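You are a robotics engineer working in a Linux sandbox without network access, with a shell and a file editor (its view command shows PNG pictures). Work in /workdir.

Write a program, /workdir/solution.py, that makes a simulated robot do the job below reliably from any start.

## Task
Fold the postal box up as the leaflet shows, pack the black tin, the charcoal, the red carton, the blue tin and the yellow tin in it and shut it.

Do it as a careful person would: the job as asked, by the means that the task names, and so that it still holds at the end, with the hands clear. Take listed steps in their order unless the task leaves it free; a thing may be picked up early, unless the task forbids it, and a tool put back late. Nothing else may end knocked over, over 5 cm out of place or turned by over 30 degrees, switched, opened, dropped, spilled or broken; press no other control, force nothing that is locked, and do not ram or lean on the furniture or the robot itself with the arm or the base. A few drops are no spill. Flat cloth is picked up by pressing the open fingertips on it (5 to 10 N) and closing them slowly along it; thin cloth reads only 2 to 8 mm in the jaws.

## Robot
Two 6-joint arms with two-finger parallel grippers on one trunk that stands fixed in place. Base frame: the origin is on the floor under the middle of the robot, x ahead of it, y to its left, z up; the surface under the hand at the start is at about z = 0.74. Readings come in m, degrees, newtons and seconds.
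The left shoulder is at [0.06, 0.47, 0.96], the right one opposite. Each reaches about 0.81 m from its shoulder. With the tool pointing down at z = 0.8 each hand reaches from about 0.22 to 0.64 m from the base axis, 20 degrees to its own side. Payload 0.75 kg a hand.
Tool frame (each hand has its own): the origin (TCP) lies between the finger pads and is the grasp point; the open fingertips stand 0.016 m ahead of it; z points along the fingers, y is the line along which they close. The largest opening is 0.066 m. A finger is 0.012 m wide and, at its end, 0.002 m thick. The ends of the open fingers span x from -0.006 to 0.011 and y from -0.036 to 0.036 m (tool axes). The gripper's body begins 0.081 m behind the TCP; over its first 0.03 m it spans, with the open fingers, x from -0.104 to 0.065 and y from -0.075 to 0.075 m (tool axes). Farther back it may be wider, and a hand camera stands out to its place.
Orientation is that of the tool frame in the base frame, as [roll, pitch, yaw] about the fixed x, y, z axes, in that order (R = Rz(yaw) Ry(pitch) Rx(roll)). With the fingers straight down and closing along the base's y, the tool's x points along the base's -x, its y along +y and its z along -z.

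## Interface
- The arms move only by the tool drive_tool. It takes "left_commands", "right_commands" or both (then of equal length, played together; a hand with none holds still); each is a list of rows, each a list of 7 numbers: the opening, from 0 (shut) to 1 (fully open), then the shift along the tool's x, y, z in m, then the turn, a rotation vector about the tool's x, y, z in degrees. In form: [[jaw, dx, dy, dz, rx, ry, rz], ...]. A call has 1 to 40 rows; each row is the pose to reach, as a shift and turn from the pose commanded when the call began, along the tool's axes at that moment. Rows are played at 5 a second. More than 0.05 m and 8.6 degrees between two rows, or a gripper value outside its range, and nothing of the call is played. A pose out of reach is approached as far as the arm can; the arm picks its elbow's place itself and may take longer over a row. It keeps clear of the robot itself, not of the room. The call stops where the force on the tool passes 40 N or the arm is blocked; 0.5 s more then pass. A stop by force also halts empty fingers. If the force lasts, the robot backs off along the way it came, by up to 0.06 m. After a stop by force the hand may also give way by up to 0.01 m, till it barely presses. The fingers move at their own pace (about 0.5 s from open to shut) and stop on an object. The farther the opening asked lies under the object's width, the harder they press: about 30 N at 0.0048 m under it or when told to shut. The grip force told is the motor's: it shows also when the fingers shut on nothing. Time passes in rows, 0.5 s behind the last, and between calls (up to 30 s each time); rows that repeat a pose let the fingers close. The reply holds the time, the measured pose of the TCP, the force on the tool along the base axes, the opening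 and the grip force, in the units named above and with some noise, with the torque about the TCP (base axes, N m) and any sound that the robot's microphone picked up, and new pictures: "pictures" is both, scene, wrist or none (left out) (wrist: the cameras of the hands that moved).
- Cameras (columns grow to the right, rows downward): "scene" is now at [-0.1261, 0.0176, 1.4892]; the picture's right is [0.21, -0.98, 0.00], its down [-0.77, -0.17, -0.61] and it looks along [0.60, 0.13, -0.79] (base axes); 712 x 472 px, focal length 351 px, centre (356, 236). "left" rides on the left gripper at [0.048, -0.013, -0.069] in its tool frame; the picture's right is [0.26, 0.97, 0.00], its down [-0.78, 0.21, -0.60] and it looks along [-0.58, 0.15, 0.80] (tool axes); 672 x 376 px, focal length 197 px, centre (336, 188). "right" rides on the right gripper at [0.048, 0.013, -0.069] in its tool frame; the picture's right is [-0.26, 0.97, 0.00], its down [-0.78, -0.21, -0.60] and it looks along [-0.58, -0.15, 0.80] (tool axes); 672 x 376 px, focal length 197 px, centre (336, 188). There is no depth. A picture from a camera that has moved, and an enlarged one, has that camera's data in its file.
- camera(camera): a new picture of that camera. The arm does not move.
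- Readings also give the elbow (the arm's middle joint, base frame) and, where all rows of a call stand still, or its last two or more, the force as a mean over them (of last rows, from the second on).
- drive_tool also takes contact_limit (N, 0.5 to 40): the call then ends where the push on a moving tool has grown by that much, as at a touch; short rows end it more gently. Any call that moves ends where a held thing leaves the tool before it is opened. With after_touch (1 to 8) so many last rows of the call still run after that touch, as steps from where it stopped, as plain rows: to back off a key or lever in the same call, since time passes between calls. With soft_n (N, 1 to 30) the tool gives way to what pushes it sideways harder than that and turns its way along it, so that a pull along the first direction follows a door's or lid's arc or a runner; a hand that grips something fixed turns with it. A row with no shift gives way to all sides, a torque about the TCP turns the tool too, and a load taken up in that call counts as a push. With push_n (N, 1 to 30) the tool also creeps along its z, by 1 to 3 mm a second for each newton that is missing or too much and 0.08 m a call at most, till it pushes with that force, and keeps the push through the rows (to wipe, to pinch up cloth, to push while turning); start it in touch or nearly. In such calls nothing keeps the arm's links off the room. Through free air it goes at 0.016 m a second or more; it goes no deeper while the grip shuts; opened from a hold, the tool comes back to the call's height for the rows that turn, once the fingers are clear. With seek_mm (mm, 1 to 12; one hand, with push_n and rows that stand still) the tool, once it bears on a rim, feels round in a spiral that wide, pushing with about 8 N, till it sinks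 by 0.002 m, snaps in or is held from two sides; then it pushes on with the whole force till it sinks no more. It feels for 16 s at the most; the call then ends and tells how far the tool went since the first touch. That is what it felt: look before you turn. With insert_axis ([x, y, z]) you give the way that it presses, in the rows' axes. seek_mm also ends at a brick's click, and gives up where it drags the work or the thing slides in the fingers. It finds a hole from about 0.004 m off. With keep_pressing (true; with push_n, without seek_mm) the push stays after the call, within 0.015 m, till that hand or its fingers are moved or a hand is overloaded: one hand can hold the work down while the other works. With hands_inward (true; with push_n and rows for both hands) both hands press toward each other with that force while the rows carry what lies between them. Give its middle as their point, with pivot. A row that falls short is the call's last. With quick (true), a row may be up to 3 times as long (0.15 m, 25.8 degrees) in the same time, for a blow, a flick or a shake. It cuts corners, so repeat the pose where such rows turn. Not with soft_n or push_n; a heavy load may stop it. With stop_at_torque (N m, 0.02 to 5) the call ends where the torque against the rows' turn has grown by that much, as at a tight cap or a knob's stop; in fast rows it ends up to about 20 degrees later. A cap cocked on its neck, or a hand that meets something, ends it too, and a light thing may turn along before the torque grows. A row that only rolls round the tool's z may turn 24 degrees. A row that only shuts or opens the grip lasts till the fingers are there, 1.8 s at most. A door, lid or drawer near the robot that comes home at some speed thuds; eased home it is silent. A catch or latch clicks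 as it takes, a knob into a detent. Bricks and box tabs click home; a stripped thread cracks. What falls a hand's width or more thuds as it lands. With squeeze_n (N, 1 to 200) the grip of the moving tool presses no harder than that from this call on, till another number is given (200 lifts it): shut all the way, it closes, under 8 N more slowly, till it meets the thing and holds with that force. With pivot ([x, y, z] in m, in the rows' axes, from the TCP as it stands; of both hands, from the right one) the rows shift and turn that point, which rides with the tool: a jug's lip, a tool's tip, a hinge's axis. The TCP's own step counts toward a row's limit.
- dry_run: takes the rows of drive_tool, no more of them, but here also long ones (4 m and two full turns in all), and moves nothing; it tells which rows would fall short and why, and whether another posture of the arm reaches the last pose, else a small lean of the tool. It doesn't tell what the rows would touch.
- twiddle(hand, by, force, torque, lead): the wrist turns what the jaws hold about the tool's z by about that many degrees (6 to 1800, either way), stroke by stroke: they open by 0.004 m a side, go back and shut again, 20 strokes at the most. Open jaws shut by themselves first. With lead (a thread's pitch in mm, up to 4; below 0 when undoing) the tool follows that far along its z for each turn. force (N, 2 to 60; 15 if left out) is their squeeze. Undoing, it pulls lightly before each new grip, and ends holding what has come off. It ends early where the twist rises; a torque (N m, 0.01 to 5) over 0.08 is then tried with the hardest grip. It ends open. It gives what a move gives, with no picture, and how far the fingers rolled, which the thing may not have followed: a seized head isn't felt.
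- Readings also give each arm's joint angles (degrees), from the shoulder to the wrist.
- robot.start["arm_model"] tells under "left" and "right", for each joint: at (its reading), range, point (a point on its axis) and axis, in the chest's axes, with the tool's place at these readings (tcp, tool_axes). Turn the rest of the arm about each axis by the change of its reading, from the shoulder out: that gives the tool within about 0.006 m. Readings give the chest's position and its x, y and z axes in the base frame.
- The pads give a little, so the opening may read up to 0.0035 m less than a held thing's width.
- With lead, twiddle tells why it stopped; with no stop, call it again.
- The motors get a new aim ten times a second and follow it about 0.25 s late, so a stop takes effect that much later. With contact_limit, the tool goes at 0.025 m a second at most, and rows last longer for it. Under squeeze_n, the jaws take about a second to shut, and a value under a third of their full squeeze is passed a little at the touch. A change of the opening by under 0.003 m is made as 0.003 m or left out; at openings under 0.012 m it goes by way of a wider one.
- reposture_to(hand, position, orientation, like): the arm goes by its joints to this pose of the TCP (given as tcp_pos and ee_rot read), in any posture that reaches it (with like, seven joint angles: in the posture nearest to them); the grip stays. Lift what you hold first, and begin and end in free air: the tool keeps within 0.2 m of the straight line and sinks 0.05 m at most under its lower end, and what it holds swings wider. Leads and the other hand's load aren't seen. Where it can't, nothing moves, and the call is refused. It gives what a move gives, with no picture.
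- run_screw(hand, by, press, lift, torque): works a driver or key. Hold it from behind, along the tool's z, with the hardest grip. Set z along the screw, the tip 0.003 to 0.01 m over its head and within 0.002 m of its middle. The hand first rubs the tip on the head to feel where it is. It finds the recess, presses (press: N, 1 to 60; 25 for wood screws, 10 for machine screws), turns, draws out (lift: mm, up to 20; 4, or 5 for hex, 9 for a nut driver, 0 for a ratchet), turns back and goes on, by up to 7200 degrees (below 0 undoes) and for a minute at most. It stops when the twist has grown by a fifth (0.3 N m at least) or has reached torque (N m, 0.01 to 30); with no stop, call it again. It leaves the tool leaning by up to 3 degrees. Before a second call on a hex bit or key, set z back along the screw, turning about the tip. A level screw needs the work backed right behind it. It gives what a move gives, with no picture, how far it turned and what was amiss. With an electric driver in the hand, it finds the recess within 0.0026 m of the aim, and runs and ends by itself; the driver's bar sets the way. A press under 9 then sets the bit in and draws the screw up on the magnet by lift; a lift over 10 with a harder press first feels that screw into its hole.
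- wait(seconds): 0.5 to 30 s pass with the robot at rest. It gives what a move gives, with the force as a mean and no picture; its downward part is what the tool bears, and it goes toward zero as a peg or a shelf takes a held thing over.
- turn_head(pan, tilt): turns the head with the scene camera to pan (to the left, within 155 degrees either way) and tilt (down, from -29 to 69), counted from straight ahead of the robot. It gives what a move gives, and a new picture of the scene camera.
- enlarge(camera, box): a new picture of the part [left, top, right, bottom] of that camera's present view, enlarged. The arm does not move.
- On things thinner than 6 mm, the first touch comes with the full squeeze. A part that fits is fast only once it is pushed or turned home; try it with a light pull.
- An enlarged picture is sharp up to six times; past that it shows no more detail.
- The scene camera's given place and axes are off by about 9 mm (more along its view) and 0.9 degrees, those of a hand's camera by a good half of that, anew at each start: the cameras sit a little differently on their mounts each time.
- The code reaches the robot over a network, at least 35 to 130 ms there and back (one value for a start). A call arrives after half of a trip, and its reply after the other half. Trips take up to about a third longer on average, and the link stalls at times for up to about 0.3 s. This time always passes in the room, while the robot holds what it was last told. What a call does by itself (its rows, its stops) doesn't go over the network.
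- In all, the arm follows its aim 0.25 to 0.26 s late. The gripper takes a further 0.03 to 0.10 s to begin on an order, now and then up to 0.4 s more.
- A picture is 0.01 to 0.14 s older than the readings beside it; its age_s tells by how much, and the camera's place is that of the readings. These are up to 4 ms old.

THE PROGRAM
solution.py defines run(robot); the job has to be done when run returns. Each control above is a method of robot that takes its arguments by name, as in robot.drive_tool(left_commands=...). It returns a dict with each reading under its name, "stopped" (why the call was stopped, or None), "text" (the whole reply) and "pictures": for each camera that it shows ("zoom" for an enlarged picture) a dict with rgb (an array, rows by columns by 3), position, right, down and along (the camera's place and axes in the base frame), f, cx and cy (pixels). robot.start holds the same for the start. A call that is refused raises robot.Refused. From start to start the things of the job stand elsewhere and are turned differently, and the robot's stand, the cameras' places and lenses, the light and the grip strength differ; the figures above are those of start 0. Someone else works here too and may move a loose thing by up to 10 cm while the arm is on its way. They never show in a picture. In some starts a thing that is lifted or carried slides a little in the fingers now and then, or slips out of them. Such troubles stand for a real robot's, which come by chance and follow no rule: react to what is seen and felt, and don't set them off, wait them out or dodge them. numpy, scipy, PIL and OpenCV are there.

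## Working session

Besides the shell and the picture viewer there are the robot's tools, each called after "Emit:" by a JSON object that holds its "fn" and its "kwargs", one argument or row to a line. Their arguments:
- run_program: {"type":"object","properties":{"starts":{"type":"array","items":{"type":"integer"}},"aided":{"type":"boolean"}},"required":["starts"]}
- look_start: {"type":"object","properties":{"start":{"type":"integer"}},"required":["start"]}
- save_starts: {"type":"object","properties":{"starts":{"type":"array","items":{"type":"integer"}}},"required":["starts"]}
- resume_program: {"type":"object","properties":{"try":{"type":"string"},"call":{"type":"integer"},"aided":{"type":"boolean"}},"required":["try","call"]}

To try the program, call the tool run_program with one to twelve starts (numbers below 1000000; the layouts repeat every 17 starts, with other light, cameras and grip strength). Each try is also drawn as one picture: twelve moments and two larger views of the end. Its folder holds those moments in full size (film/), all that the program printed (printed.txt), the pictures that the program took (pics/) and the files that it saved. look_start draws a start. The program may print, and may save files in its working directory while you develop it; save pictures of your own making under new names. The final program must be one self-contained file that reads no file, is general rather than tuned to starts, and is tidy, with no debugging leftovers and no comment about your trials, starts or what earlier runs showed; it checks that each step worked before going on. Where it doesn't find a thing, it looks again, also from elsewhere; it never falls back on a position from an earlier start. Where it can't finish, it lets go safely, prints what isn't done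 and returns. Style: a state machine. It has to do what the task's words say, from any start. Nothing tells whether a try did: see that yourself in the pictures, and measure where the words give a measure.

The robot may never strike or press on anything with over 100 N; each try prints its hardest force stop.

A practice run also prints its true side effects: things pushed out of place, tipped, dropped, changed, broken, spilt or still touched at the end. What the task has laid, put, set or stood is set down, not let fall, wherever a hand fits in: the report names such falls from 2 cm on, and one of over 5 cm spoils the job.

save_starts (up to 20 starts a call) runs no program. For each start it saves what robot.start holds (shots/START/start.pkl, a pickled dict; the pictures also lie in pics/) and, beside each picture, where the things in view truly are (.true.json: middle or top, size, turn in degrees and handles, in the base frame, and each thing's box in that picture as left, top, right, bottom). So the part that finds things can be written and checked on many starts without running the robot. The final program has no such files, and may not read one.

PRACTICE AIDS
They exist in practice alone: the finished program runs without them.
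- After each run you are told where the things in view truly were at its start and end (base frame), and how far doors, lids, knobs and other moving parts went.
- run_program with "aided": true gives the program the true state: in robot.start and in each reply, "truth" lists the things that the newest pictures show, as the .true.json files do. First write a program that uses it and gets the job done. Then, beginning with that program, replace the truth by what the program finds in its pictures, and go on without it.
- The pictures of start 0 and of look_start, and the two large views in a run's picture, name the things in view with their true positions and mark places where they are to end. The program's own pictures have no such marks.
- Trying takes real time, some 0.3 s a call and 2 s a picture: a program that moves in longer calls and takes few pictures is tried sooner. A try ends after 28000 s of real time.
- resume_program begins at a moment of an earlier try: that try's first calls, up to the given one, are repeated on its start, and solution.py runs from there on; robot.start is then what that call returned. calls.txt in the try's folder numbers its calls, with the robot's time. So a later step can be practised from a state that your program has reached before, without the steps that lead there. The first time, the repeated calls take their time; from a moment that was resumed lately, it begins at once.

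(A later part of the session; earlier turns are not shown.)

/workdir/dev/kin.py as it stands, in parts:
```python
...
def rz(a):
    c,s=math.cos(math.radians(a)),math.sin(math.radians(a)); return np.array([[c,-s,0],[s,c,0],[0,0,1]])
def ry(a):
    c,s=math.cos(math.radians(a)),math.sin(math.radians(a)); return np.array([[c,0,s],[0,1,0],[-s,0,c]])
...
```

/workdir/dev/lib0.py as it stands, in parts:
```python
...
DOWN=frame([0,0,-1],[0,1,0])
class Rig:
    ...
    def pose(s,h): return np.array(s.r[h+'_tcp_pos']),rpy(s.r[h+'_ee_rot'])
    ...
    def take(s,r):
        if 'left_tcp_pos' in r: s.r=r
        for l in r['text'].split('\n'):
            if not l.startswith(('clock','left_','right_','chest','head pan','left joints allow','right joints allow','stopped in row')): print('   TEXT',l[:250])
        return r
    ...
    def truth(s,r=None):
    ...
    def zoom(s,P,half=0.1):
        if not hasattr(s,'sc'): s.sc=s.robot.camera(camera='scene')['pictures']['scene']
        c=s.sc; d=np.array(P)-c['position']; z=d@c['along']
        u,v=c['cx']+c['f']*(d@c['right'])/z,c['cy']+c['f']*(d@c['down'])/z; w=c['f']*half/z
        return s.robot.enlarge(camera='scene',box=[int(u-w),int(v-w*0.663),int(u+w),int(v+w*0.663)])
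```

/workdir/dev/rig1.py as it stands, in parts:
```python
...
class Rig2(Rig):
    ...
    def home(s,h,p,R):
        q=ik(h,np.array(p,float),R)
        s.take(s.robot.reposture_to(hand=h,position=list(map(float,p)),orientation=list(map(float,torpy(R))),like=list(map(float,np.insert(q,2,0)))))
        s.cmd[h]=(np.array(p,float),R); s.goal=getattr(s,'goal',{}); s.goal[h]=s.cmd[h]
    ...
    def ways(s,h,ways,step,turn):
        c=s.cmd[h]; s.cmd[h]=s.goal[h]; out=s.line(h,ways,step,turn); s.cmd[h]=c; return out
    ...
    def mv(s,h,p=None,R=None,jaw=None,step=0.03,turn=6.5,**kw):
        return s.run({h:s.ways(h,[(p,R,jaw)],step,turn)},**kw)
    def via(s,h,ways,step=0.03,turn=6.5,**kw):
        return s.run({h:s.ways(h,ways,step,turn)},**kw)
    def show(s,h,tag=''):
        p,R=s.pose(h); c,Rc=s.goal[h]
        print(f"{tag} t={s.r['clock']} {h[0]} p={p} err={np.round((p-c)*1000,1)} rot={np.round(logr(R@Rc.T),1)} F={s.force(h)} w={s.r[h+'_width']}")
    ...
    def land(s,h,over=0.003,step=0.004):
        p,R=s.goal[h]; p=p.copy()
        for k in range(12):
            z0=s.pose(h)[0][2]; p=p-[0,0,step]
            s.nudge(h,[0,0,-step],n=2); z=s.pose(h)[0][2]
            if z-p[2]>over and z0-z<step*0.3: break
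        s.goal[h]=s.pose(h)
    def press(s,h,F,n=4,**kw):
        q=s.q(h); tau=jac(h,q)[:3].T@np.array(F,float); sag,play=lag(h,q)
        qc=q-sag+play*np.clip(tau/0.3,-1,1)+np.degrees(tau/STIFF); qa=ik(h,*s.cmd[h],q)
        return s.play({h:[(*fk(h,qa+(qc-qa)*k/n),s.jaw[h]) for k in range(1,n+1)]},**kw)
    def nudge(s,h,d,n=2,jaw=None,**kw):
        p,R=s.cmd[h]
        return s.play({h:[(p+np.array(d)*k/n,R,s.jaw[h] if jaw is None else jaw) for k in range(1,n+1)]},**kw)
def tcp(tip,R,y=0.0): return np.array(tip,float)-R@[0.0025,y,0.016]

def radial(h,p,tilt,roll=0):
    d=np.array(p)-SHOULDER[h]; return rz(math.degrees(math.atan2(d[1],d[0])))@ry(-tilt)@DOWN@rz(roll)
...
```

```bash
cd /workdir; ls; ls dev runs; cat dev/lib0.py; cat dev/rig1.py
```

```text
__pycache__
dev
pics
runs
shots
solution.py
start0
dev:
e1.py
e2.py
e3.py
e4.py
e5.py
e6.py
e7.py
e8.py
kin.py
lib0.py
mk.sh
mont.py
rect.py
rig1.py

runs:
002_start0
003_start2
004_start2
005_start2
006_start2
007_start2
007_start8
008_start2
009_start2
010_start2
011_start2
012_start2
013_start2
014_start2
015_start2
016_start2
import numpy as np, cv2, math, pickle
from scipy.spatial.transform import Rotation as Rot
np.set_printoptions(precision=4, suppress=True, linewidth=200)
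def unit(v):
    v=np.asarray(v,float); return v/np.linalg.norm(v)
def rv(v): return Rot.from_rotvec(np.asarray(v,float),degrees=True).as_matrix()
def logr(R): return Rot.from_matrix(R).as_rotvec(degrees=True)
def rpy(e): return Rot.from_euler('xyz',e,degrees=True).as_matrix()
def torpy(R): return Rot.from_matrix(R).as_euler('xyz',degrees=True)
def frame(z,y):
    z=unit(z); y=np.asarray(y,float); y=unit(y-z*(y@z)); return np.column_stack([np.cross(y,z),y,z])
DOWN=frame([0,0,-1],[0,1,0])
class Rig:
    def __init__(s,robot):
        s.robot=robot; s.r=robot.start; s.cmd={}; s.jaw={}
        for h in ('left','right'):
            s.cmd[h]=s.pose(h); s.jaw[h]=min(1,s.r[h+'_width']/0.066)
    def pose(s,h): return np.array(s.r[h+'_tcp_pos']),rpy(s.r[h+'_ee_rot'])
    def force(s,h): return np.array(s.r[h+'_contact_force'])
    def take(s,r):
        if 'left_tcp_pos' in r: s.r=r
        for l in r['text'].split('\n'):
            if not l.startswith(('clock','left_','right_','chest','head pan','left joints allow','right joints allow','stopped in row')): print('   TEXT',l[:250])
        return r
    def play(s,paths,pictures='none',**kw):
        n=max(len(v) for v in paths.values())
        for a in range(0,n,40):
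            args={}
            for h,v in paths.items():
                v=list(v)+[v[-1]]*(n-len(v)); p0,R0=s.cmd[h]
                args[h+'_commands']=[[float(j),*map(float,R0.T@(p-p0)),*map(float,logr(R0.T@R))] for p,R,j in v[a:a+40]]
                last=v[a:a+40][-1]; s.cmd[h]=(last[0].copy(),last[1]); s.jaw[h]=last[2]
            if pictures!='none' and a+40>=n: args['pictures']=pictures
            r=s.take(s.robot.drive_tool(**args,**kw))
            LOG.append((dict(s.cmd),{k:v for k,v in r.items() if k not in('pictures','text')})); pickle.dump(LOG,open('log.pkl','wb'))
            if r['stopped']:
                print('   STOP',r['stopped'][:90])
                for h in paths: s.cmd[h]=s.pose(h)
                break
        return r
    def line(s,h,ways,step=0.04,turn=8.0):
        p0,R0=s.cmd[h]; j0=s.jaw[h]; out=[]
        for w in ways:
            p,R,j=w; p=p0 if p is None else np.array(p,float); R=R0 if R is None else R; j=j0 if j is None else j
            d=logr(R0.T@R); n=max(1,math.ceil(max(np.linalg.norm(p-p0)/step,np.linalg.norm(d)/turn)))
            for k in range(1,n+1): out.append((p0+(p-p0)*k/n,R0@rv(d*k/n),j))
            p0,R0,j0=p,R,j
        return out
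    def go(s,h,p=None,R=None,jaw=None,step=0.04,turn=8.0,**kw):
        return s.play({h:s.line(h,[(p,R,jaw)],step,turn)},**kw)
    def show(s,h,tag=''):
        p,R=s.pose(h); c,Rc=s.cmd[h]
        print(f"{tag} t={s.r['clock']} {h[0]} p={p} meas-cmd={np.round((p-c)*1000,1)} rot={np.round(logr(R@Rc.T),1)} F={s.force(h)} w={s.r[h+'_width']} q={s.r[h+'_joint angles']}")
    def truth(s,r=None):
        r=r or s.r
        T=r.get('truth') or []
        if isinstance(T,dict): T=T['things']
        out=[]
        for t in T:
            if t['name']=='postal box': out.append(f"box {t['centre']} yaw {t['yaw']} tilt {t['tilt']}")
            elif t['name'].startswith('postal box ') and 'now' in t and abs(t['now'])>0.5: out.append(f"{t['name'][11:]}={t['now']}")
        s.T={t['name']:t for t in T}
        print('   truth:',', '.join(out))
    def zoom(s,P,half=0.1):
        if not hasattr(s,'sc'): s.sc=s.robot.camera(camera='scene')['pictures']['scene']
        c=s.sc; d=np.array(P)-c['position']; z=d@c['along']
        u,v=c['cx']+c['f']*(d@c['right'])/z,c['cy']+c['f']*(d@c['down'])/z; w=c['f']*half/z
        return s.robot.enlarge(camera='scene',box=[int(u-w),int(v-w*0.663),int(u+w),int(v+w*0.663)])
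import re
def lag(h,q):
    p,R,e,w=fk(h,q,True); r=0.7*np.hypot(*(w-SHOULDER[h])[:2])+0.3*np.hypot(*(p-SHOULDER[h])[:2])
    return np.array([-0.02,0.03+2.85*r,0.3,0,0,0]),np.array([0.13,0.78+0.95*r,0.35,0.25,0.33,0.2])
class Rig2(Rig):
    ff={}
    def q(s,h): 
        q=ik(h,*s.pose(h),joints(s.r,h)); return joints(s.r,h) if q is None else q
    def home(s,h,p,R):
        q=ik(h,np.array(p,float),R)
        s.take(s.robot.reposture_to(hand=h,position=list(map(float,p)),orientation=list(map(float,torpy(R))),like=list(map(float,np.insert(q,2,0)))))
        s.cmd[h]=(np.array(p,float),R); s.goal=getattr(s,'goal',{}); s.goal[h]=s.cmd[h]
    def lead(s,h,path):
        qm=s.q(h); qc=ik(h,*s.cmd[h],qm); qc=qm if qc is None else qc; out=[]
        qc=qc-s.ff.get(h,0)
        for p,R,j,*F in path:
            qd=ik(h,p,R,qm)
            if qd is None: raise RuntimeError(f'unreachable {h} {p}')
            SAG,PLAY=lag(h,qd)
            d=qd-qm; w=np.clip(np.abs(d)/0.12,0,1)
            keep=np.clip(qc,qd-SAG-PLAY,qd-SAG+PLAY)
            qc=w*(qd-SAG+PLAY*np.sign(d))+(1-w)*keep; qm=np.where(w>=1,qd,qm)
            s.ff[h]=np.degrees(jac(h,qd)[:3].T@F[0]/STIFF) if F else 0
            out.append((*fk(h,qc+s.ff[h]),j))
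        return out
    def split(s,paths):
        n=max(len(v) for v in paths.values()); out={h:[] for h in paths}; last={h:s.cmd[h] for h in paths}
        for k in range(n):
            nx={h:v[min(k,len(v)-1)] for h,v in paths.items()}
            m=max(max(np.linalg.norm(nx[h][0]-last[h][0])/0.049,np.linalg.norm(logr(last[h][1].T@nx[h][1]))/8.4) for h in paths); m=max(1,math.ceil(m))
            for h in paths:
                p0,R0=last[h][:2]; d=logr(R0.T@nx[h][1])
                out[h]+=[(p0+(nx[h][0]-p0)*i/m,R0@rv(d*i/m),nx[h][2]) for i in range(1,m+1)]; last[h]=nx[h]
        return out
    def ways(s,h,ways,step,turn):
        c=s.cmd[h]; s.cmd[h]=s.goal[h]; out=s.line(h,ways,step,turn); s.cmd[h]=c; return out
    def run(s,paths,**kw):
        rows=s.split({h:s.lead(h,v) for h,v in paths.items()}); before=dict(s.cmd)
        r=s.play(rows,**kw)
        for h,v in paths.items(): s.goal[h]=v[-1][:2]
        if r['stopped']:
            m=re.search(r'row (\d+)',r['stopped'])
            for h,v in rows.items():
                s.goal[h]=s.pose(h)
                if m and len(v)<=40:
                    k=int(m.group(1))-1; b=v[k]; a=v[k-1] if k else before[h]; d=b[0]-a[0]
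                    t=(s.pose(h)[0]-a[0])@d/(d@d) if d@d>1e-10 else 0
                    s.cmd[h]=(a[0]+t*d,b[1])
        return r
    def mv(s,h,p=None,R=None,jaw=None,step=0.03,turn=6.5,**kw):
        return s.run({h:s.ways(h,[(p,R,jaw)],step,turn)},**kw)
    def via(s,h,ways,step=0.03,turn=6.5,**kw):
        return s.run({h:s.ways(h,ways,step,turn)},**kw)
    def show(s,h,tag=''):
        p,R=s.pose(h); c,Rc=s.goal[h]
        print(f"{tag} t={s.r['clock']} {h[0]} p={p} err={np.round((p-c)*1000,1)} rot={np.round(logr(R@Rc.T),1)} F={s.force(h)} w={s.r[h+'_width']}")
    def touch(s,h,depth=0.03,limit=4):
        p,R=s.cmd[h]; n=int(depth/0.004); a=s.cmd[h]
        r=s.play({h:[(p-[0,0,0.004*k],R,s.jaw[h]) for k in range(1,n+1)]},contact_limit=limit)
        if r['stopped']: s.cmd[h]=(np.array([p[0],p[1],s.pose(h)[0][2]]),R)
        s.goal[h]=s.pose(h); return r
    def land(s,h,over=0.003,step=0.004):
        p,R=s.goal[h]; p=p.copy()
        for k in range(12):
            z0=s.pose(h)[0][2]; p=p-[0,0,step]
            s.nudge(h,[0,0,-step],n=2); z=s.pose(h)[0][2]
            if z-p[2]>over and z0-z<step*0.3: break
        s.goal[h]=s.pose(h)
    def press(s,h,F,n=4,**kw):
        q=s.q(h); tau=jac(h,q)[:3].T@np.array(F,float); sag,play=lag(h,q)
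        qc=q-sag+play*np.clip(tau/0.3,-1,1)+np.degrees(tau/STIFF); qa=ik(h,*s.cmd[h],q)
        return s.play({h:[(*fk(h,qa+(qc-qa)*k/n),s.jaw[h]) for k in range(1,n+1)]},**kw)
    def nudge(s,h,d,n=2,jaw=None,**kw):
        p,R=s.cmd[h]
        return s.play({h:[(p+np.array(d)*k/n,R,s.jaw[h] if jaw is None else jaw) for k in range(1,n+1)]},**kw)
def tcp(tip,R,y=0.0): return np.array(tip,float)-R@[0.0025,y,0.016]

def radial(h,p,tilt,roll=0):
    d=np.array(p)-SHOULDER[h]; return rz(math.degrees(math.atan2(d[1],d[0])))@ry(-tilt)@DOWN@rz(roll)
STIFF=np.array([150,260,220,30,128,15.])
LOG=[]
```

```bash
cd /workdir; cat dev/kin.py; cat dev/e8.py; cat dev/mk.sh; cat dev/rect.py; cat dev/mont.py
```

```text
SHOULDER={'left':np.array([0.06,0.47,0.96]),'right':np.array([0.06,-0.47,0.96])}
UP,FORE,HAND=math.hypot(0.0595,0.3),0.3,0.1998
BEND=math.degrees(math.atan2(0.0595,0.3))
LIM=np.array([[-175,175],[-104,70],[2,178],[-175,175],[-105,126],[-175,175]],float)
def rz(a):
    c,s=math.cos(math.radians(a)),math.sin(math.radians(a)); return np.array([[c,-s,0],[s,c,0],[0,0,1]])
def ry(a):
    c,s=math.cos(math.radians(a)),math.sin(math.radians(a)); return np.array([[c,0,s],[0,1,0],[-s,0,c]])
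def rx(a):
    c,s=math.cos(math.radians(a)),math.sin(math.radians(a)); return np.array([[1,0,0],[0,c,-s],[0,s,c]])
def fk(h,q,links=False):
    m=1 if h=='right' else -1
    R=rz(m*q[0])@ry(q[1]); e=SHOULDER[h]+R@[0.0595,0,0.3]
    R=R@ry(q[2]); w=e+R@[0,0,FORE]
    R=R@rz(m*q[3])@ry(q[4])@rz(m*q[5]); p=w+R[:,2]*HAND
    return (p,R,e,w) if links else (p,R)
def ik(h,p,R,near=None):
    m=1 if h=='right' else -1
    w=p-R[:,2]*HAND-SHOULDER[h]; r=math.hypot(w[0],w[1]); d=math.hypot(r,w[2])
    c=(d*d-UP*UP-FORE*FORE)/(2*UP*FORE)
    if abs(c)>1: return None
    el=math.acos(c); a=math.atan2(r,w[2])-math.atan2(FORE*math.sin(el),UP+FORE*math.cos(el))
    q1=math.degrees(math.atan2(w[1],w[0])); q2=math.degrees(a)-BEND; q3=math.degrees(el)+BEND
    M=(rz(q1)@ry(q2+q3)).T@R
    q5=math.degrees(math.acos(np.clip(M[2,2],-1,1))); q4=math.degrees(math.atan2(M[1,2],M[0,2])); q6=math.degrees(math.atan2(M[2,1],-M[2,0]))
    A=np.array([m*q1,q2,q3,m*q4,q5,m*q6]); B=A.copy(); B[4]=-q5; B[3]=(A[3]+360)%360-180; B[5]=(A[5]+360)%360-180
    if near is None: return A
    return A if np.abs(A-near).sum()<=np.abs(B-near).sum() else B
def joints(r,h):
    return np.delete(np.array(r[h+'_joint angles'],float),2)
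def jac(h,q):
    p,R=fk(h,q); J=np.zeros((6,6))
    for k in range(6):
        d=np.zeros(6); d[k]=0.01; p1,R1=fk(h,q+d)
        J[:3,k]=(p1-p)/math.radians(0.01); J[3:,k]=logr(R1@R.T)/0.01
    return J
def run(robot):
    g=Rig2(robot)
    r=g.take(robot.turn_head(pan=-8,tilt=55)); g.sc=c=r['pictures']['scene']
    g.home('left',[0.40,0.2,0.95],DOWN); g.home('right',[0.33,-0.25,0.95],DOWN)
    RL=radial('left',[0.48,-0.08,0],40)
    RR=ry(-10)@rz(-90)@DOWN
    sy=-0.033*np.sign(RR[0,1]); Y=-0.12
    g.run({'left':g.ways('left',[(tcp([0.49,-0.08,0.79],RL),RL,0)],0.03,6.5),'right':g.ways('right',[(tcp([0.292,Y,0.79],RR,sy),RR,1)],0.03,6.5)})
    g.mv('left',tcp([0.49,-0.08,0.752],RL),step=0.01)
    g.land('left',0.001); g.press('left',[0,0,-24]); g.show('left')
    Z=lambda: g.truth(g.zoom([0.36,-0.1,0.76],0.17))
    Z(); hx=g.T['postal box']['centre'][0]-0.0965
    g.mv('right',tcp([hx-0.054,Y,0.748],RR,sy),step=0.01)
    g.land('right',0.001,0.003); g.show('right')
    g.nudge('right',[0,0,0.009]); 
    g.nudge('right',[0,0,0],n=2,jaw=0.7); g.show('right'); Z()
    p0=g.goal['right'][0]+[0.054-0.010,0,0]
    at=lambda r,a:(p0+[-r*math.cos(math.radians(a)),0,r*math.sin(math.radians(a))],None,None)
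    q=g.pose('right')[0]+[0.048,0,0]; p0=q
    def arc(a,N=20,T=3):
        c,s=math.cos(math.radians(a)),math.sin(math.radians(a))
        return (q+[-0.048*c,0,0.048*s],RR,0.7,np.array([N*c+T*s,0,-N*s+T*c]))
    g.run({'right':[arc(0,n,0) for n in (7,14,20)]}); g.show('right'); Z()
    for a in (6,12,18,24,32,40,50):
        g.run({'right':[arc(a-3),arc(a)]}); g.show('right',a); Z()
    g.run({'right':[arc(50,n,0) for n in (10,0)]}); g.mv('right',q+[-0.065,0,0.045]); Z()
    g.mv('right',q+[-0.06,0,0.006]); g.mv('right',q+[-0.036,0,0.01]); Z()
    for A in (90,120,150):
        if g.T['postal box right side']['now']<3: return
        g.via('right',[at(0.036,a) for a in range(60,A+1,10)],step=0.01); g.show('right',A); Z()
        g.via('right',[at(0.036,a) for a in range(A,40,-15)]+[at(0.052,30)],step=0.01); Z()
    robot.wait(seconds=10); Z()
#!/bin/bash
cat "$@" > /workdir/solution.py; python3 -m py_compile /workdir/solution.py
import json,numpy as np,cv2,sys
def load(path):
    c=json.load(open(path.replace('.png','.json'))); c={k:np.array(v) for k,v in c.items()}
    c['rgb']=cv2.imread(path)[:,:,::-1].copy(); return c
def proj(c,P):
    d=P-c['position']; z=d@c['along']
    return np.stack([c['cx']+c['f']*(d@c['right'])/z, c['cy']+c['f']*(d@c['down'])/z],-1)
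if __name__=='__main__':
    c=load('runs/002_start0/pics/008_zoom.png')
    a=np.radians(153);C=np.array([0.397,-0.122,0.743]);R=np.array([[np.cos(a),-np.sin(a),0],[np.sin(a),np.cos(a),0],[0,0,1]])
    s=2500
    ys=np.arange(-0.23,0.35,1/s);xs=np.arange(-0.18,0.18,1/s)
    Y,X=np.meshgrid(ys,xs)
    P=np.stack([X,Y,0*X],-1)@R.T+C
    uv=proj(c,P).astype(np.float32)
    im=cv2.remap(c['rgb'],uv[...,0],uv[...,1],cv2.INTER_CUBIC)
    for y in np.arange(-0.2,0.35,0.05):
        u=int((y+0.23)*s);cv2.line(im,(u,0),(u,15),(255,0,0),1);cv2.putText(im,f'{y:.2f}',(u,28),0,0.4,(255,255,0))
    for x in np.arange(-0.15,0.18,0.05):
        v=int((x+0.18)*s);cv2.line(im,(0,v),(15,v),(255,0,0),1);cv2.putText(im,f'{x:.2f}',(18,v),0,0.4,(255,255,0))
    cv2.imwrite('/tmp/a.png',im[:,:,::-1])
import sys
from PIL import Image
fs=sys.argv[1:]
cols=2
if fs[0].isdigit(): cols=int(fs.pop(0))
ims=[Image.open(f).convert('RGB') for f in fs]
w=712 if cols<=2 else 1424//cols
ims=[m.resize((w,int(m.height*w/m.width)),Image.LANCZOS) if m.width>w else m for m in ims]
h=max(m.height for m in ims); rows=(len(ims)+cols-1)//cols
W=Image.new('RGB',(w*min(cols,len(ims)),h*rows))
for i,m in enumerate(ims): W.paste(m,((i%cols)*w,(i//cols)*h))
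W.save('/tmp/a.png')
```

View /workdir/start0/pics/000_scene.png

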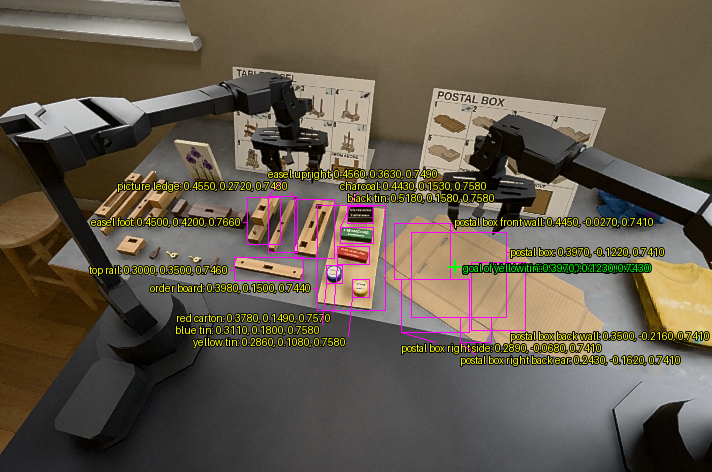

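```bash
cd /workdir; ls runs/016_start2 runs/016_start2/pics; cat runs/016_start2/printed.txt | cut -c1-220 | head -50; ls runs/002_start0/pics
```

```text
runs/016_start2:
calls.txt
film
film.png
log.pkl
pics
printed.txt
solution.py

runs/016_start2/pics:
000_left.json
000_left.png
000_right.json
000_right.png
000_scene.json
000_scene.png
001_scene.json
001_scene.png
010_zoom.json
010_zoom.png
020_zoom.json
020_zoom.png
022_zoom.json
022_zoom.png
024_zoom.json
024_zoom.png
026_zoom.json
026_zoom.png
028_zoom.json
028_zoom.png
031_zoom.json
031_zoom.png
033_zoom.json
033_zoom.png
035_zoom.json
035_zoom.png
037_zoom.json
037_zoom.png
041_zoom.json
041_zoom.png
044_zoom.json
044_zoom.png
 t=12.4 l p=[ 0.4844 -0.0733  0.7607] err=[-0.2  0.7 -0.4] rot=[-0.   0.2  0.1] F=[ 19.1 -24.5  22.4] w=0.0
   truth: box [0.443, -0.089, 0.741] yaw -180.0 tilt 0
 t=18.1 r p=[ 0.3232 -0.1227  0.7611] err=[0. 0. 0.] rot=[0. 0. 0.] F=[-0.5  1.1 16.5] w=0.066
 t=20.4 r p=[ 0.3172 -0.1228  0.7599] err=[-6.  -0.1 -1.2] rot=[-0.3  0.8 -0. ] F=[-5.  0.  2.] w=0.0473
   truth: box [0.444, -0.088, 0.741] yaw -179.0 tilt 0
   TEXT stops so far: 1, the hardest at 40 N
   STOP stopped in row 3 (left hand): the force on the tool passed its limit at 40 N (the readings
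 t=21.9 r p=[ 0.3226 -0.1229  0.7604] err=[0. 0. 0.] rot=[0. 0. 0.] F=[ 0.1 -0.8 -0.6] w=0.0468
   truth: box [0.452, -0.086, 0.741] yaw -177.0 tilt 0
   TEXT stops so far: 1, the hardest at 40 N
6 t=23.0 r p=[ 0.3534 -0.1309  0.7746] err=[35.9 -8.1  9.7] rot=[-1.  -0.3  1.1] F=[-5.  -5.4  0.3] w=0.0468
   truth: box [0.454, -0.086, 0.742] yaw -177.0 tilt 0
   TEXT stops so far: 1, the hardest at 40 N
12 t=24.3 r p=[ 0.3549 -0.1308  0.7774] err=[36.7 -8.   7.5] rot=[-1.3 -0.   0.7] F=[ 0.2 -0.2 -1.2] w=0.0468
   truth: box [0.454, -0.086, 0.742] yaw -177.0 tilt 0
   TEXT stops so far: 1, the hardest at 40 N
18 t=25.4 r p=[ 0.3556 -0.1312  0.7775] err=[36.1 -8.4  2.8] rot=[-1.3 -0.1  0.8] F=[ 0.1  0.8 -3.1] w=0.0468
   truth: box [0.454, -0.086, 0.742] yaw -177.0 tilt 0
   TEXT stops so far: 1, the hardest at 40 N
24 t=26.5 r p=[ 0.3548 -0.1356  0.7778] err=[ 33.5 -12.8  -1.6] rot=[-2.3  0.7  0.9] F=[-2.6 -2.7 -4. ] w=0.0468
   truth: box [0.454, -0.086, 0.742] yaw -177.0 tilt 0
   TEXT stops so far: 1, the hardest at 40 N
32 t=27.6 r p=[ 0.3554 -0.1367  0.7796] err=[ 30.9 -13.9  -5.7] rot=[-2.8  1.   0.6] F=[-2.7 -2.2 -5.1] w=0.0468
   truth: box [0.454, -0.086, 0.742] yaw -177.0 tilt 0
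   TEXT stops so far: 1, the hardest at 40 N
40 t=28.7 r p=[ 0.3556 -0.1396  0.7799] err=[ 27.2 -16.8 -10.9] rot=[-3.   1.8  0.6] F=[-1.9 -2.2 -5. ] w=0.0468
   truth: box [0.454, -0.086, 0.742] yaw -177.0 tilt 0
   TEXT stops so far: 1, the hardest at 40 N
50 t=29.8 r p=[ 0.358  -0.1394  0.7839] err=[ 23.7 -16.6 -12.8] rot=[-3.4  2.   0.3] F=[-2.8 -1.8 -4.5] w=0.0468
   truth: box [0.454, -0.086, 0.742] yaw -177.0 tilt 0
   TEXT stops so far: 1, the hardest at 40 N
   TEXT stops so far: 1, the hardest at 40 N
   truth: box [0.454, -0.086, 0.742] yaw -177.0 tilt 0
   TEXT stops so far: 1, the hardest at 40 N
   TEXT stops so far: 1, the hardest at 40 N
   truth: box [0.454, -0.086, 0.742] yaw -177.0 tilt 0
000_left.json
000_left.png
000_right.json
000_right.png
000_scene.json
000_scene.png
003_scene.json
003_scene.png
004_zoom.json
004_zoom.png
005_zoom.json
005_zoom.png
006_zoom.json
006_zoom.png
007_zoom.json
007_zoom.png
008_zoom.json
008_zoom.png
```

```bash
cd /workdir; python3 dev/mont.py runs/002_start0/pics/00{4,5,6,8}_zoom.png
```

```text
(no output)
```

View /tmp/a.png

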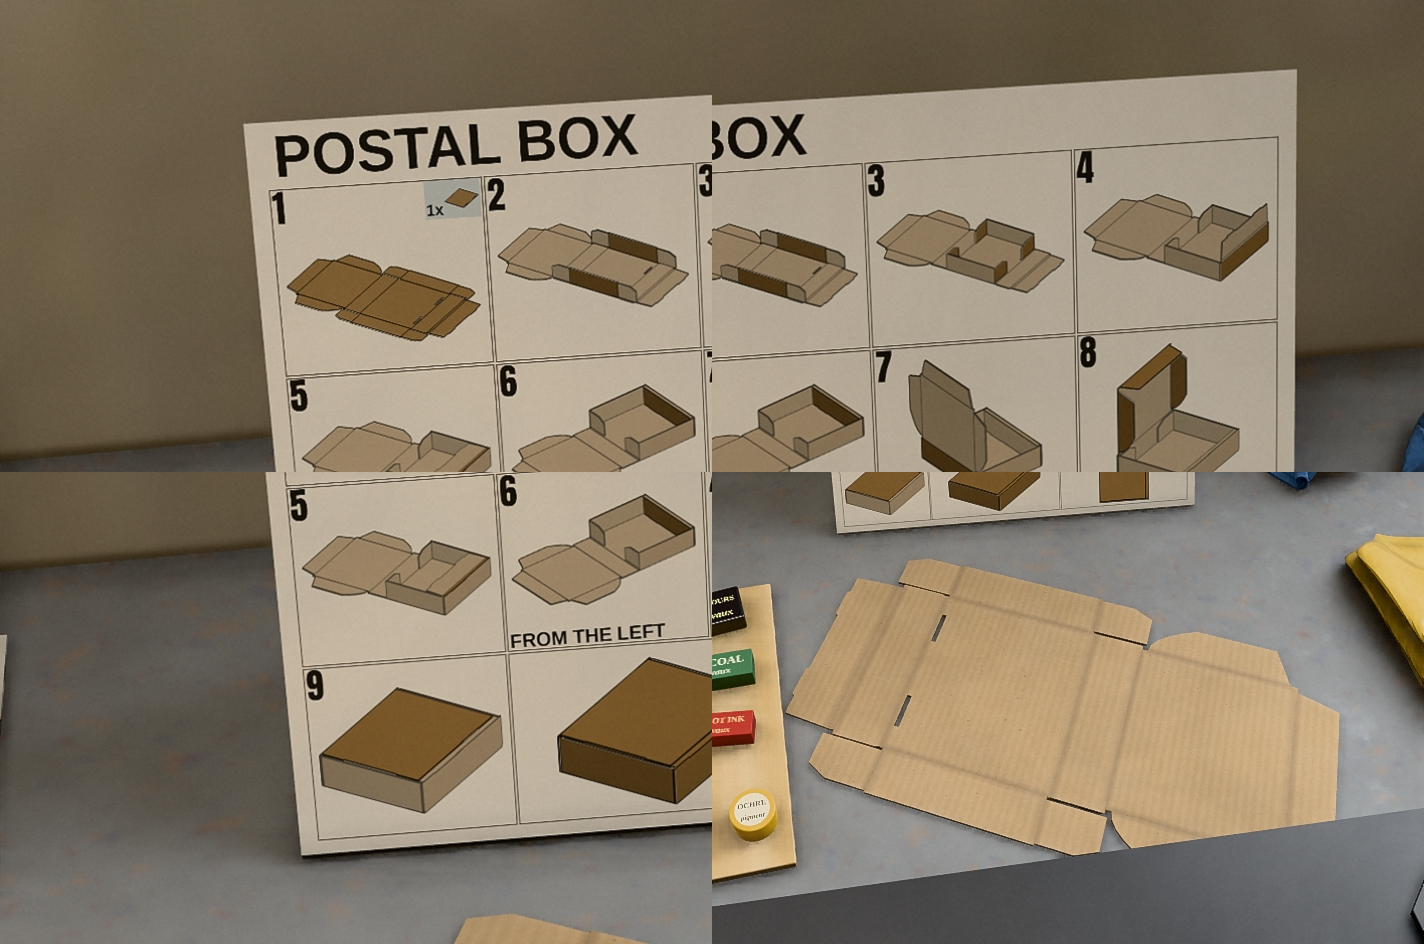

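```bash
cd /workdir; sed -i "s/'stopped in row')/'stopped in row','stops so far')/" dev/lib0.py
cat > dev/e9.py <<'EOF'
def run(robot):
    g=Rig2(robot)
    r=g.take(robot.turn_head(pan=-8,tilt=55)); g.sc=c=r['pictures']['scene']
    g.home('left',[0.40,0.2,0.95],DOWN); g.home('right',[0.33,-0.25,0.95],DOWN)
    RL=radial('left',[0.48,-0.08,0],40)
    RR=ry(-10)@rz(-90)@DOWN
    sy=-0.033*np.sign(RR[0,1]); Y=-0.09
    g.run({'left':g.ways('left',[(tcp([0.49,-0.08,0.79],RL),RL,0)],0.03,6.5),'right':g.ways('right',[(tcp([0.292,Y,0.79],RR,sy),RR,1)],0.03,6.5)})
    g.mv('left',tcp([0.49,-0.08,0.752],RL),step=0.01)
    g.land('left',0.001); g.press('left',[-4,0,-16]); g.show('left')
    Z=lambda: g.truth(g.zoom([0.36,-0.1,0.76],0.17))
    Z(); hx=g.T['postal box']['centre'][0]-0.0965
    g.mv('right',tcp([hx-0.054,Y,0.748],RR,sy),step=0.01)
    g.land('right',0.001,0.003); g.show('right')
    g.nudge('right',[0,0,0.009]); 
    g.nudge('right',[0,0,0],n=2,jaw=0.7); g.show('right'); Z()
    q=g.pose('right')[0]+[0.048,0,0]; p0=q
    at=lambda r,a:(p0+[-r*math.cos(math.radians(a)),0,r*math.sin(math.radians(a))],None,None)
    def arc(a,N=15,T=3):
        c,s=math.cos(math.radians(a)),math.sin(math.radians(a))
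        return (q+[-0.048*c,0,0.048*s],RR,0.7,np.array([N*c+T*s,0,-N*s+T*c]))
    r=g.run({'right':[arc(0,n,0) for n in (5,10,15)]}); g.show('right'); g.show('left'); Z()
    if r['stopped']: return
    for a in (12,24,40):
        r=g.run({'right':[arc(a-8),arc(a-4),arc(a)]}); g.show('right',a); Z()
        if r['stopped']: return
    g.run({'right':[arc(40,n,0) for n in (7,0)]}); g.mv('right',q+[-0.065,0,0.045]); Z()
    g.mv('right',q+[-0.06,0,0.006]); g.mv('right',q+[-0.036,0,0.01]); Z()
    for A in (90,120,150):
        if g.T['postal box right side']['now']<3: return
        g.via('right',[at(0.036,a) for a in range(60,A+1,10)],step=0.01); g.show('right',A); Z()
        g.via('right',[at(0.036,a) for a in range(A,40,-15)]+[at(0.052,30)],step=0.01); Z()
    robot.wait(seconds=10); Z()
EOF
dev/mk.sh dev/lib0.py dev/kin.py dev/rig1.py dev/e9.py
```

```text
(no output)
```

Emit:
{"fn": "run_program", "kwargs": {
  "starts": [2],
  "aided": true
}}

```text
start 2: the program ran to its end; ended at 30 s after 31 calls; force stops 0; side effects: post box is still touched; picture: runs/017_start2/film.png
truly, at the start (base frame, m): postal box middle [0.443, -0.089, 0.741], turned -180.0 degrees; black tin middle [0.576, 0.196, 0.758], turned -84.0 degrees; postal box inside top [0.443, -0.091, 0.743], turned -180.0 degrees; charcoal middle [0.501, 0.197, 0.758], turned -91.0 degrees; red carton middle [0.436, 0.198, 0.757], turned -98.0 degrees; blue tin middle [0.371, 0.235, 0.758], turned -91.0 degrees; yellow tin middle [0.34, 0.165, 0.758], turned -91.0 degrees; picture ledge middle [0.505, 0.322, 0.748], turned 0.0 degrees; order board middle [0.456, 0.198, 0.744], turned -91.0 degrees; top rail middle [0.35, 0.4, 0.746], turned -90.0 degrees; easel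 upright middle [0.506, 0.413, 0.749], turned -90.0 degrees; easel foot middle [0.5, 0.47, 0.766], turned -90.0 degrees; postal box right side middle [0.323, -0.09, 0.741], turned to 0.0 degrees (shut 90.0, open 0.0); postal box right front ear middle [0.322, 0.017, 0.741], turned to -0.0 degrees (shut 90.0, open 0.0); postal box inner wall middle [0.442, 0.071, 0.741], turned to 0.0 degrees (shut 90.0, open 0.0); postal box right back ear middle [0.324, -0.195, 0.741], turned to 0.0 degrees (shut 90.0, open 0.0)
truly, at the end (base frame, m): postal box middle [0.448, -0.088, 0.741], turned -178.0 degrees; black tin middle [0.576, 0.196, 0.758], turned -84.0 degrees; postal box inside top [0.448, -0.09, 0.743], turned -178.0 degrees; charcoal middle [0.501, 0.197, 0.758], turned -91.0 degrees; red carton middle [0.436, 0.198, 0.757], turned -98.0 degrees; blue tin middle [0.371, 0.235, 0.758], turned -91.0 degrees; yellow tin middle [0.34, 0.165, 0.758], turned -91.0 degrees; postal box right side middle [0.328, -0.093, 0.741], turned to 0.0 degrees (shut 90.0, open 0.0); postal box left side middle [0.569, -0.083, 0.742], turned to 0.4 degrees (shut 90.0, open 0.0); postal box front wall middle [0.444, 0.017, 0.742], turned to 0.3 degrees (shut 90.0, open 0.0); postal box right back ear middle [0.332, -0.198, 0.742], turned to 0.3 degrees (shut 90.0, open 0.0); postal box right front ear middle [0.323, 0.014, 0.742], turned to 0.2 degrees (shut 90.0, open 0.0); postal box left front ear middle [0.564, 0.024, 0.742], turned to 0.3 degrees (shut 90.0, open 0.0); postal box wall top middle [0.443, 0.045, 0.742], turned to -0.0 degrees (shut 90.0, open 0.0); postal box back wall middle [0.452, -0.194, 0.741], turned to 0.0 degrees (shut 90.0, open 0.0); postal box inner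 wall middle [0.442, 0.072, 0.742], turned to -0.0 degrees (shut 90.0, open 0.0)
truly, parts that move: postal box right side turns from 90 (shut) to 0 (open) degrees: 0 at the start, 0 to 7.1 on the way, 0 at the end; postal box right front ear turns from 90 (shut) to 0 (open) degrees: -0 at the start, -0 to 0.3 on the way, 0.2 at the end; postal box inner wall turns from 90 (shut) to 0 (open) degrees: 0 at the start, 0 to 0 on the way, -0 at the end; postal box right back ear turns from 90 (shut) to 0 (open) degrees: 0 at the start, 0 to 0.3 on the way, 0.3 at the end; postal box wall top turns from 90 (shut) to 0 (open) degrees: -0 at the start, -0 to -0 on the way, -0 at the end; postal box front wall turns from 90 (shut) to 0 (open) degrees: -0 at the start, -0 to 0.3 on the way, 0.3 at the end; postal box right lid wing turns from 90 (shut) to 0 (open) degrees: 0 at the start, 0 to 0 on the way, 0 at the end; postal box lid turns from 90 (shut) to 0 (open) degrees: 0 at the start, 0 to 0 on the way, 0 at the end
 t=12.5 l p=[ 0.483  -0.0738  0.7605] err=[-1.4  0.4 -0.7] rot=[-0.1  0.2  0.2] F=[ 14.6 -12.4  17.7] w=0.0
   truth: box [0.443, -0.09, 0.741] yaw -180.0 tilt 0
 t=18.2 r p=[ 0.3224 -0.0933  0.7609] err=[0. 0. 0.] rot=[0. 0. 0.] F=[-0.6 -1.1 15.6] w=0.066
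 t=20.4 r p=[ 0.3151 -0.0925  0.7597] err=[-7.3  0.8 -1.2] rot=[-0.2  0.9 -0.1] F=[-7.2 -1.6  1.5] w=0.0468
   truth: box [0.443, -0.089, 0.741] yaw -180.0 tilt 0
 t=21.9 r p=[ 0.3189 -0.092   0.7606] err=[3.8 0.5 0.9] rot=[-0.2 -1.1  1.2] F=[-11.9   4.6  -5. ] w=0.0481
 t=21.9 l p=[ 0.4849 -0.0712  0.7609] err=[ 0.5  3.  -0.3] rot=[0.2 0.4 0.2] F=[11.5 -5.5 15.9] w=0.0
   truth: box [0.446, -0.088, 0.741] yaw -179.0 tilt 0
12 t=23.2 r p=[ 0.3214 -0.0965  0.7665] err=[ 5.3 -4.  -3.2] rot=[-1.2 -0.8  1. ] F=[-12.1   1.7  -7.2] w=0.0481
   truth: box [0.448, -0.088, 0.741] yaw -178.0 tilt 0, right side=7.1
24 t=24.5 r p=[ 0.3417 -0.1016  0.7816] err=[22.5 -9.1  2.4] rot=[-0.8 -2.3 -0.2] F=[ 0.1 -1.4 -4.8] w=0.046
   truth: box [0.448, -0.088, 0.741] yaw -178.0 tilt 0
40 t=25.8 r p=[ 0.345  -0.1036  0.7877] err=[ 18.7 -11.1  -2.9] rot=[-1.1 -1.8 -0.1] F=[-0.7 -0.3 -4.4] w=0.046
   truth: box [0.448, -0.088, 0.741] yaw -178.0 tilt 0
   truth: box [0.448, -0.088, 0.741] yaw -178.0 tilt 0
   truth: box [0.448, -0.088, 0.741] yaw -178.0 tilt 0
```

```bash
cd /workdir; cat > dev/e10.py <<'EOF'
def run(robot):
    g=Rig2(robot)
    r=g.take(robot.turn_head(pan=-8,tilt=55)); g.sc=c=r['pictures']['scene']
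    g.home('left',[0.40,0.2,0.95],DOWN); g.home('right',[0.33,-0.25,0.95],DOWN)
    RL=radial('left',[0.48,-0.08,0],40)
    g.mv('left',tcp([0.49,-0.08,0.79],RL),RL,0)
    g.mv('left',tcp([0.49,-0.08,0.752],RL),step=0.01)
    g.land('left',0.001); g.press('left',[-4,0,-16])
    Z=lambda: g.truth(g.zoom([0.36,-0.1,0.76],0.17))
    for tilt,mode in ((10,'creep'),(10,'fast'),(25,'fast')):
        print('==',tilt,mode)
        RR=ry(-tilt)@rz(-90)@DOWN
        sy=-0.033*np.sign(RR[0,1]); Y=-0.09
        Z(); hx=g.T['postal box']['centre'][0]-0.0965
        g.ff['right']=0
        g.home('right',[0.33,Y,0.86],RR)
        g.mv('right',tcp([hx-0.054,Y,0.77],RR,sy),RR,1)
        g.mv('right',tcp([hx-0.054,Y,0.748],RR,sy),step=0.01)
        g.land('right',0.001,0.003)
        g.nudge('right',[0,0,0.009]); 
        g.nudge('right',[0,0,0],n=2,jaw=0.7); g.show('right')
        q=g.pose('right')[0]+[0.048,0,0]; p0=q
        at=lambda r,a:(p0+[-r*math.cos(math.radians(a)),0,r*math.sin(math.radians(a))],None,None)
        def arc(a,N=12,T=3):
            c,s=math.cos(math.radians(a)),math.sin(math.radians(a))
            return (q+[-0.048*c,0,0.048*s],RR,0.7,np.array([N*c+T*s,0,-N*s+T*c]))
        r=g.run({'right':[arc(0,n,0) for n in (6,12)]}); g.show('right')
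        if r['stopped']: return
        if mode=='creep':
            g.run({'right':[arc(8)]},pictures='wrist'); g.show('right'); Z()
            for k in range(3): g.take(robot.wait(seconds=1)); g.show('right'); Z()
        else:
            g.run({'right':[arc(25),arc(45)]},pictures='wrist'); g.show('right'); Z()
            g.take(robot.wait(seconds=1)); Z()
        g.mv('right',q+[-0.065,0,0.06]); Z()
        if g.T['postal box right side']['now']>3: break
    else: return
    g.mv('right',q+[-0.06,0,0.006]); g.mv('right',q+[-0.036,0,0.01]); Z()
    for A in (90,120,150):
        if g.T['postal box right side']['now']<3: return
        g.via('right',[at(0.036,a) for a in range(60,A+1,10)],step=0.01); g.show('right',A); Z()
        g.via('right',[at(0.036,a) for a in range(A,40,-15)]+[at(0.052,30)],step=0.01); Z()
    robot.wait(seconds=10); Z()
EOF
dev/mk.sh dev/lib0.py dev/kin.py dev/rig1.py dev/e10.py
```

```text
(no output)
```

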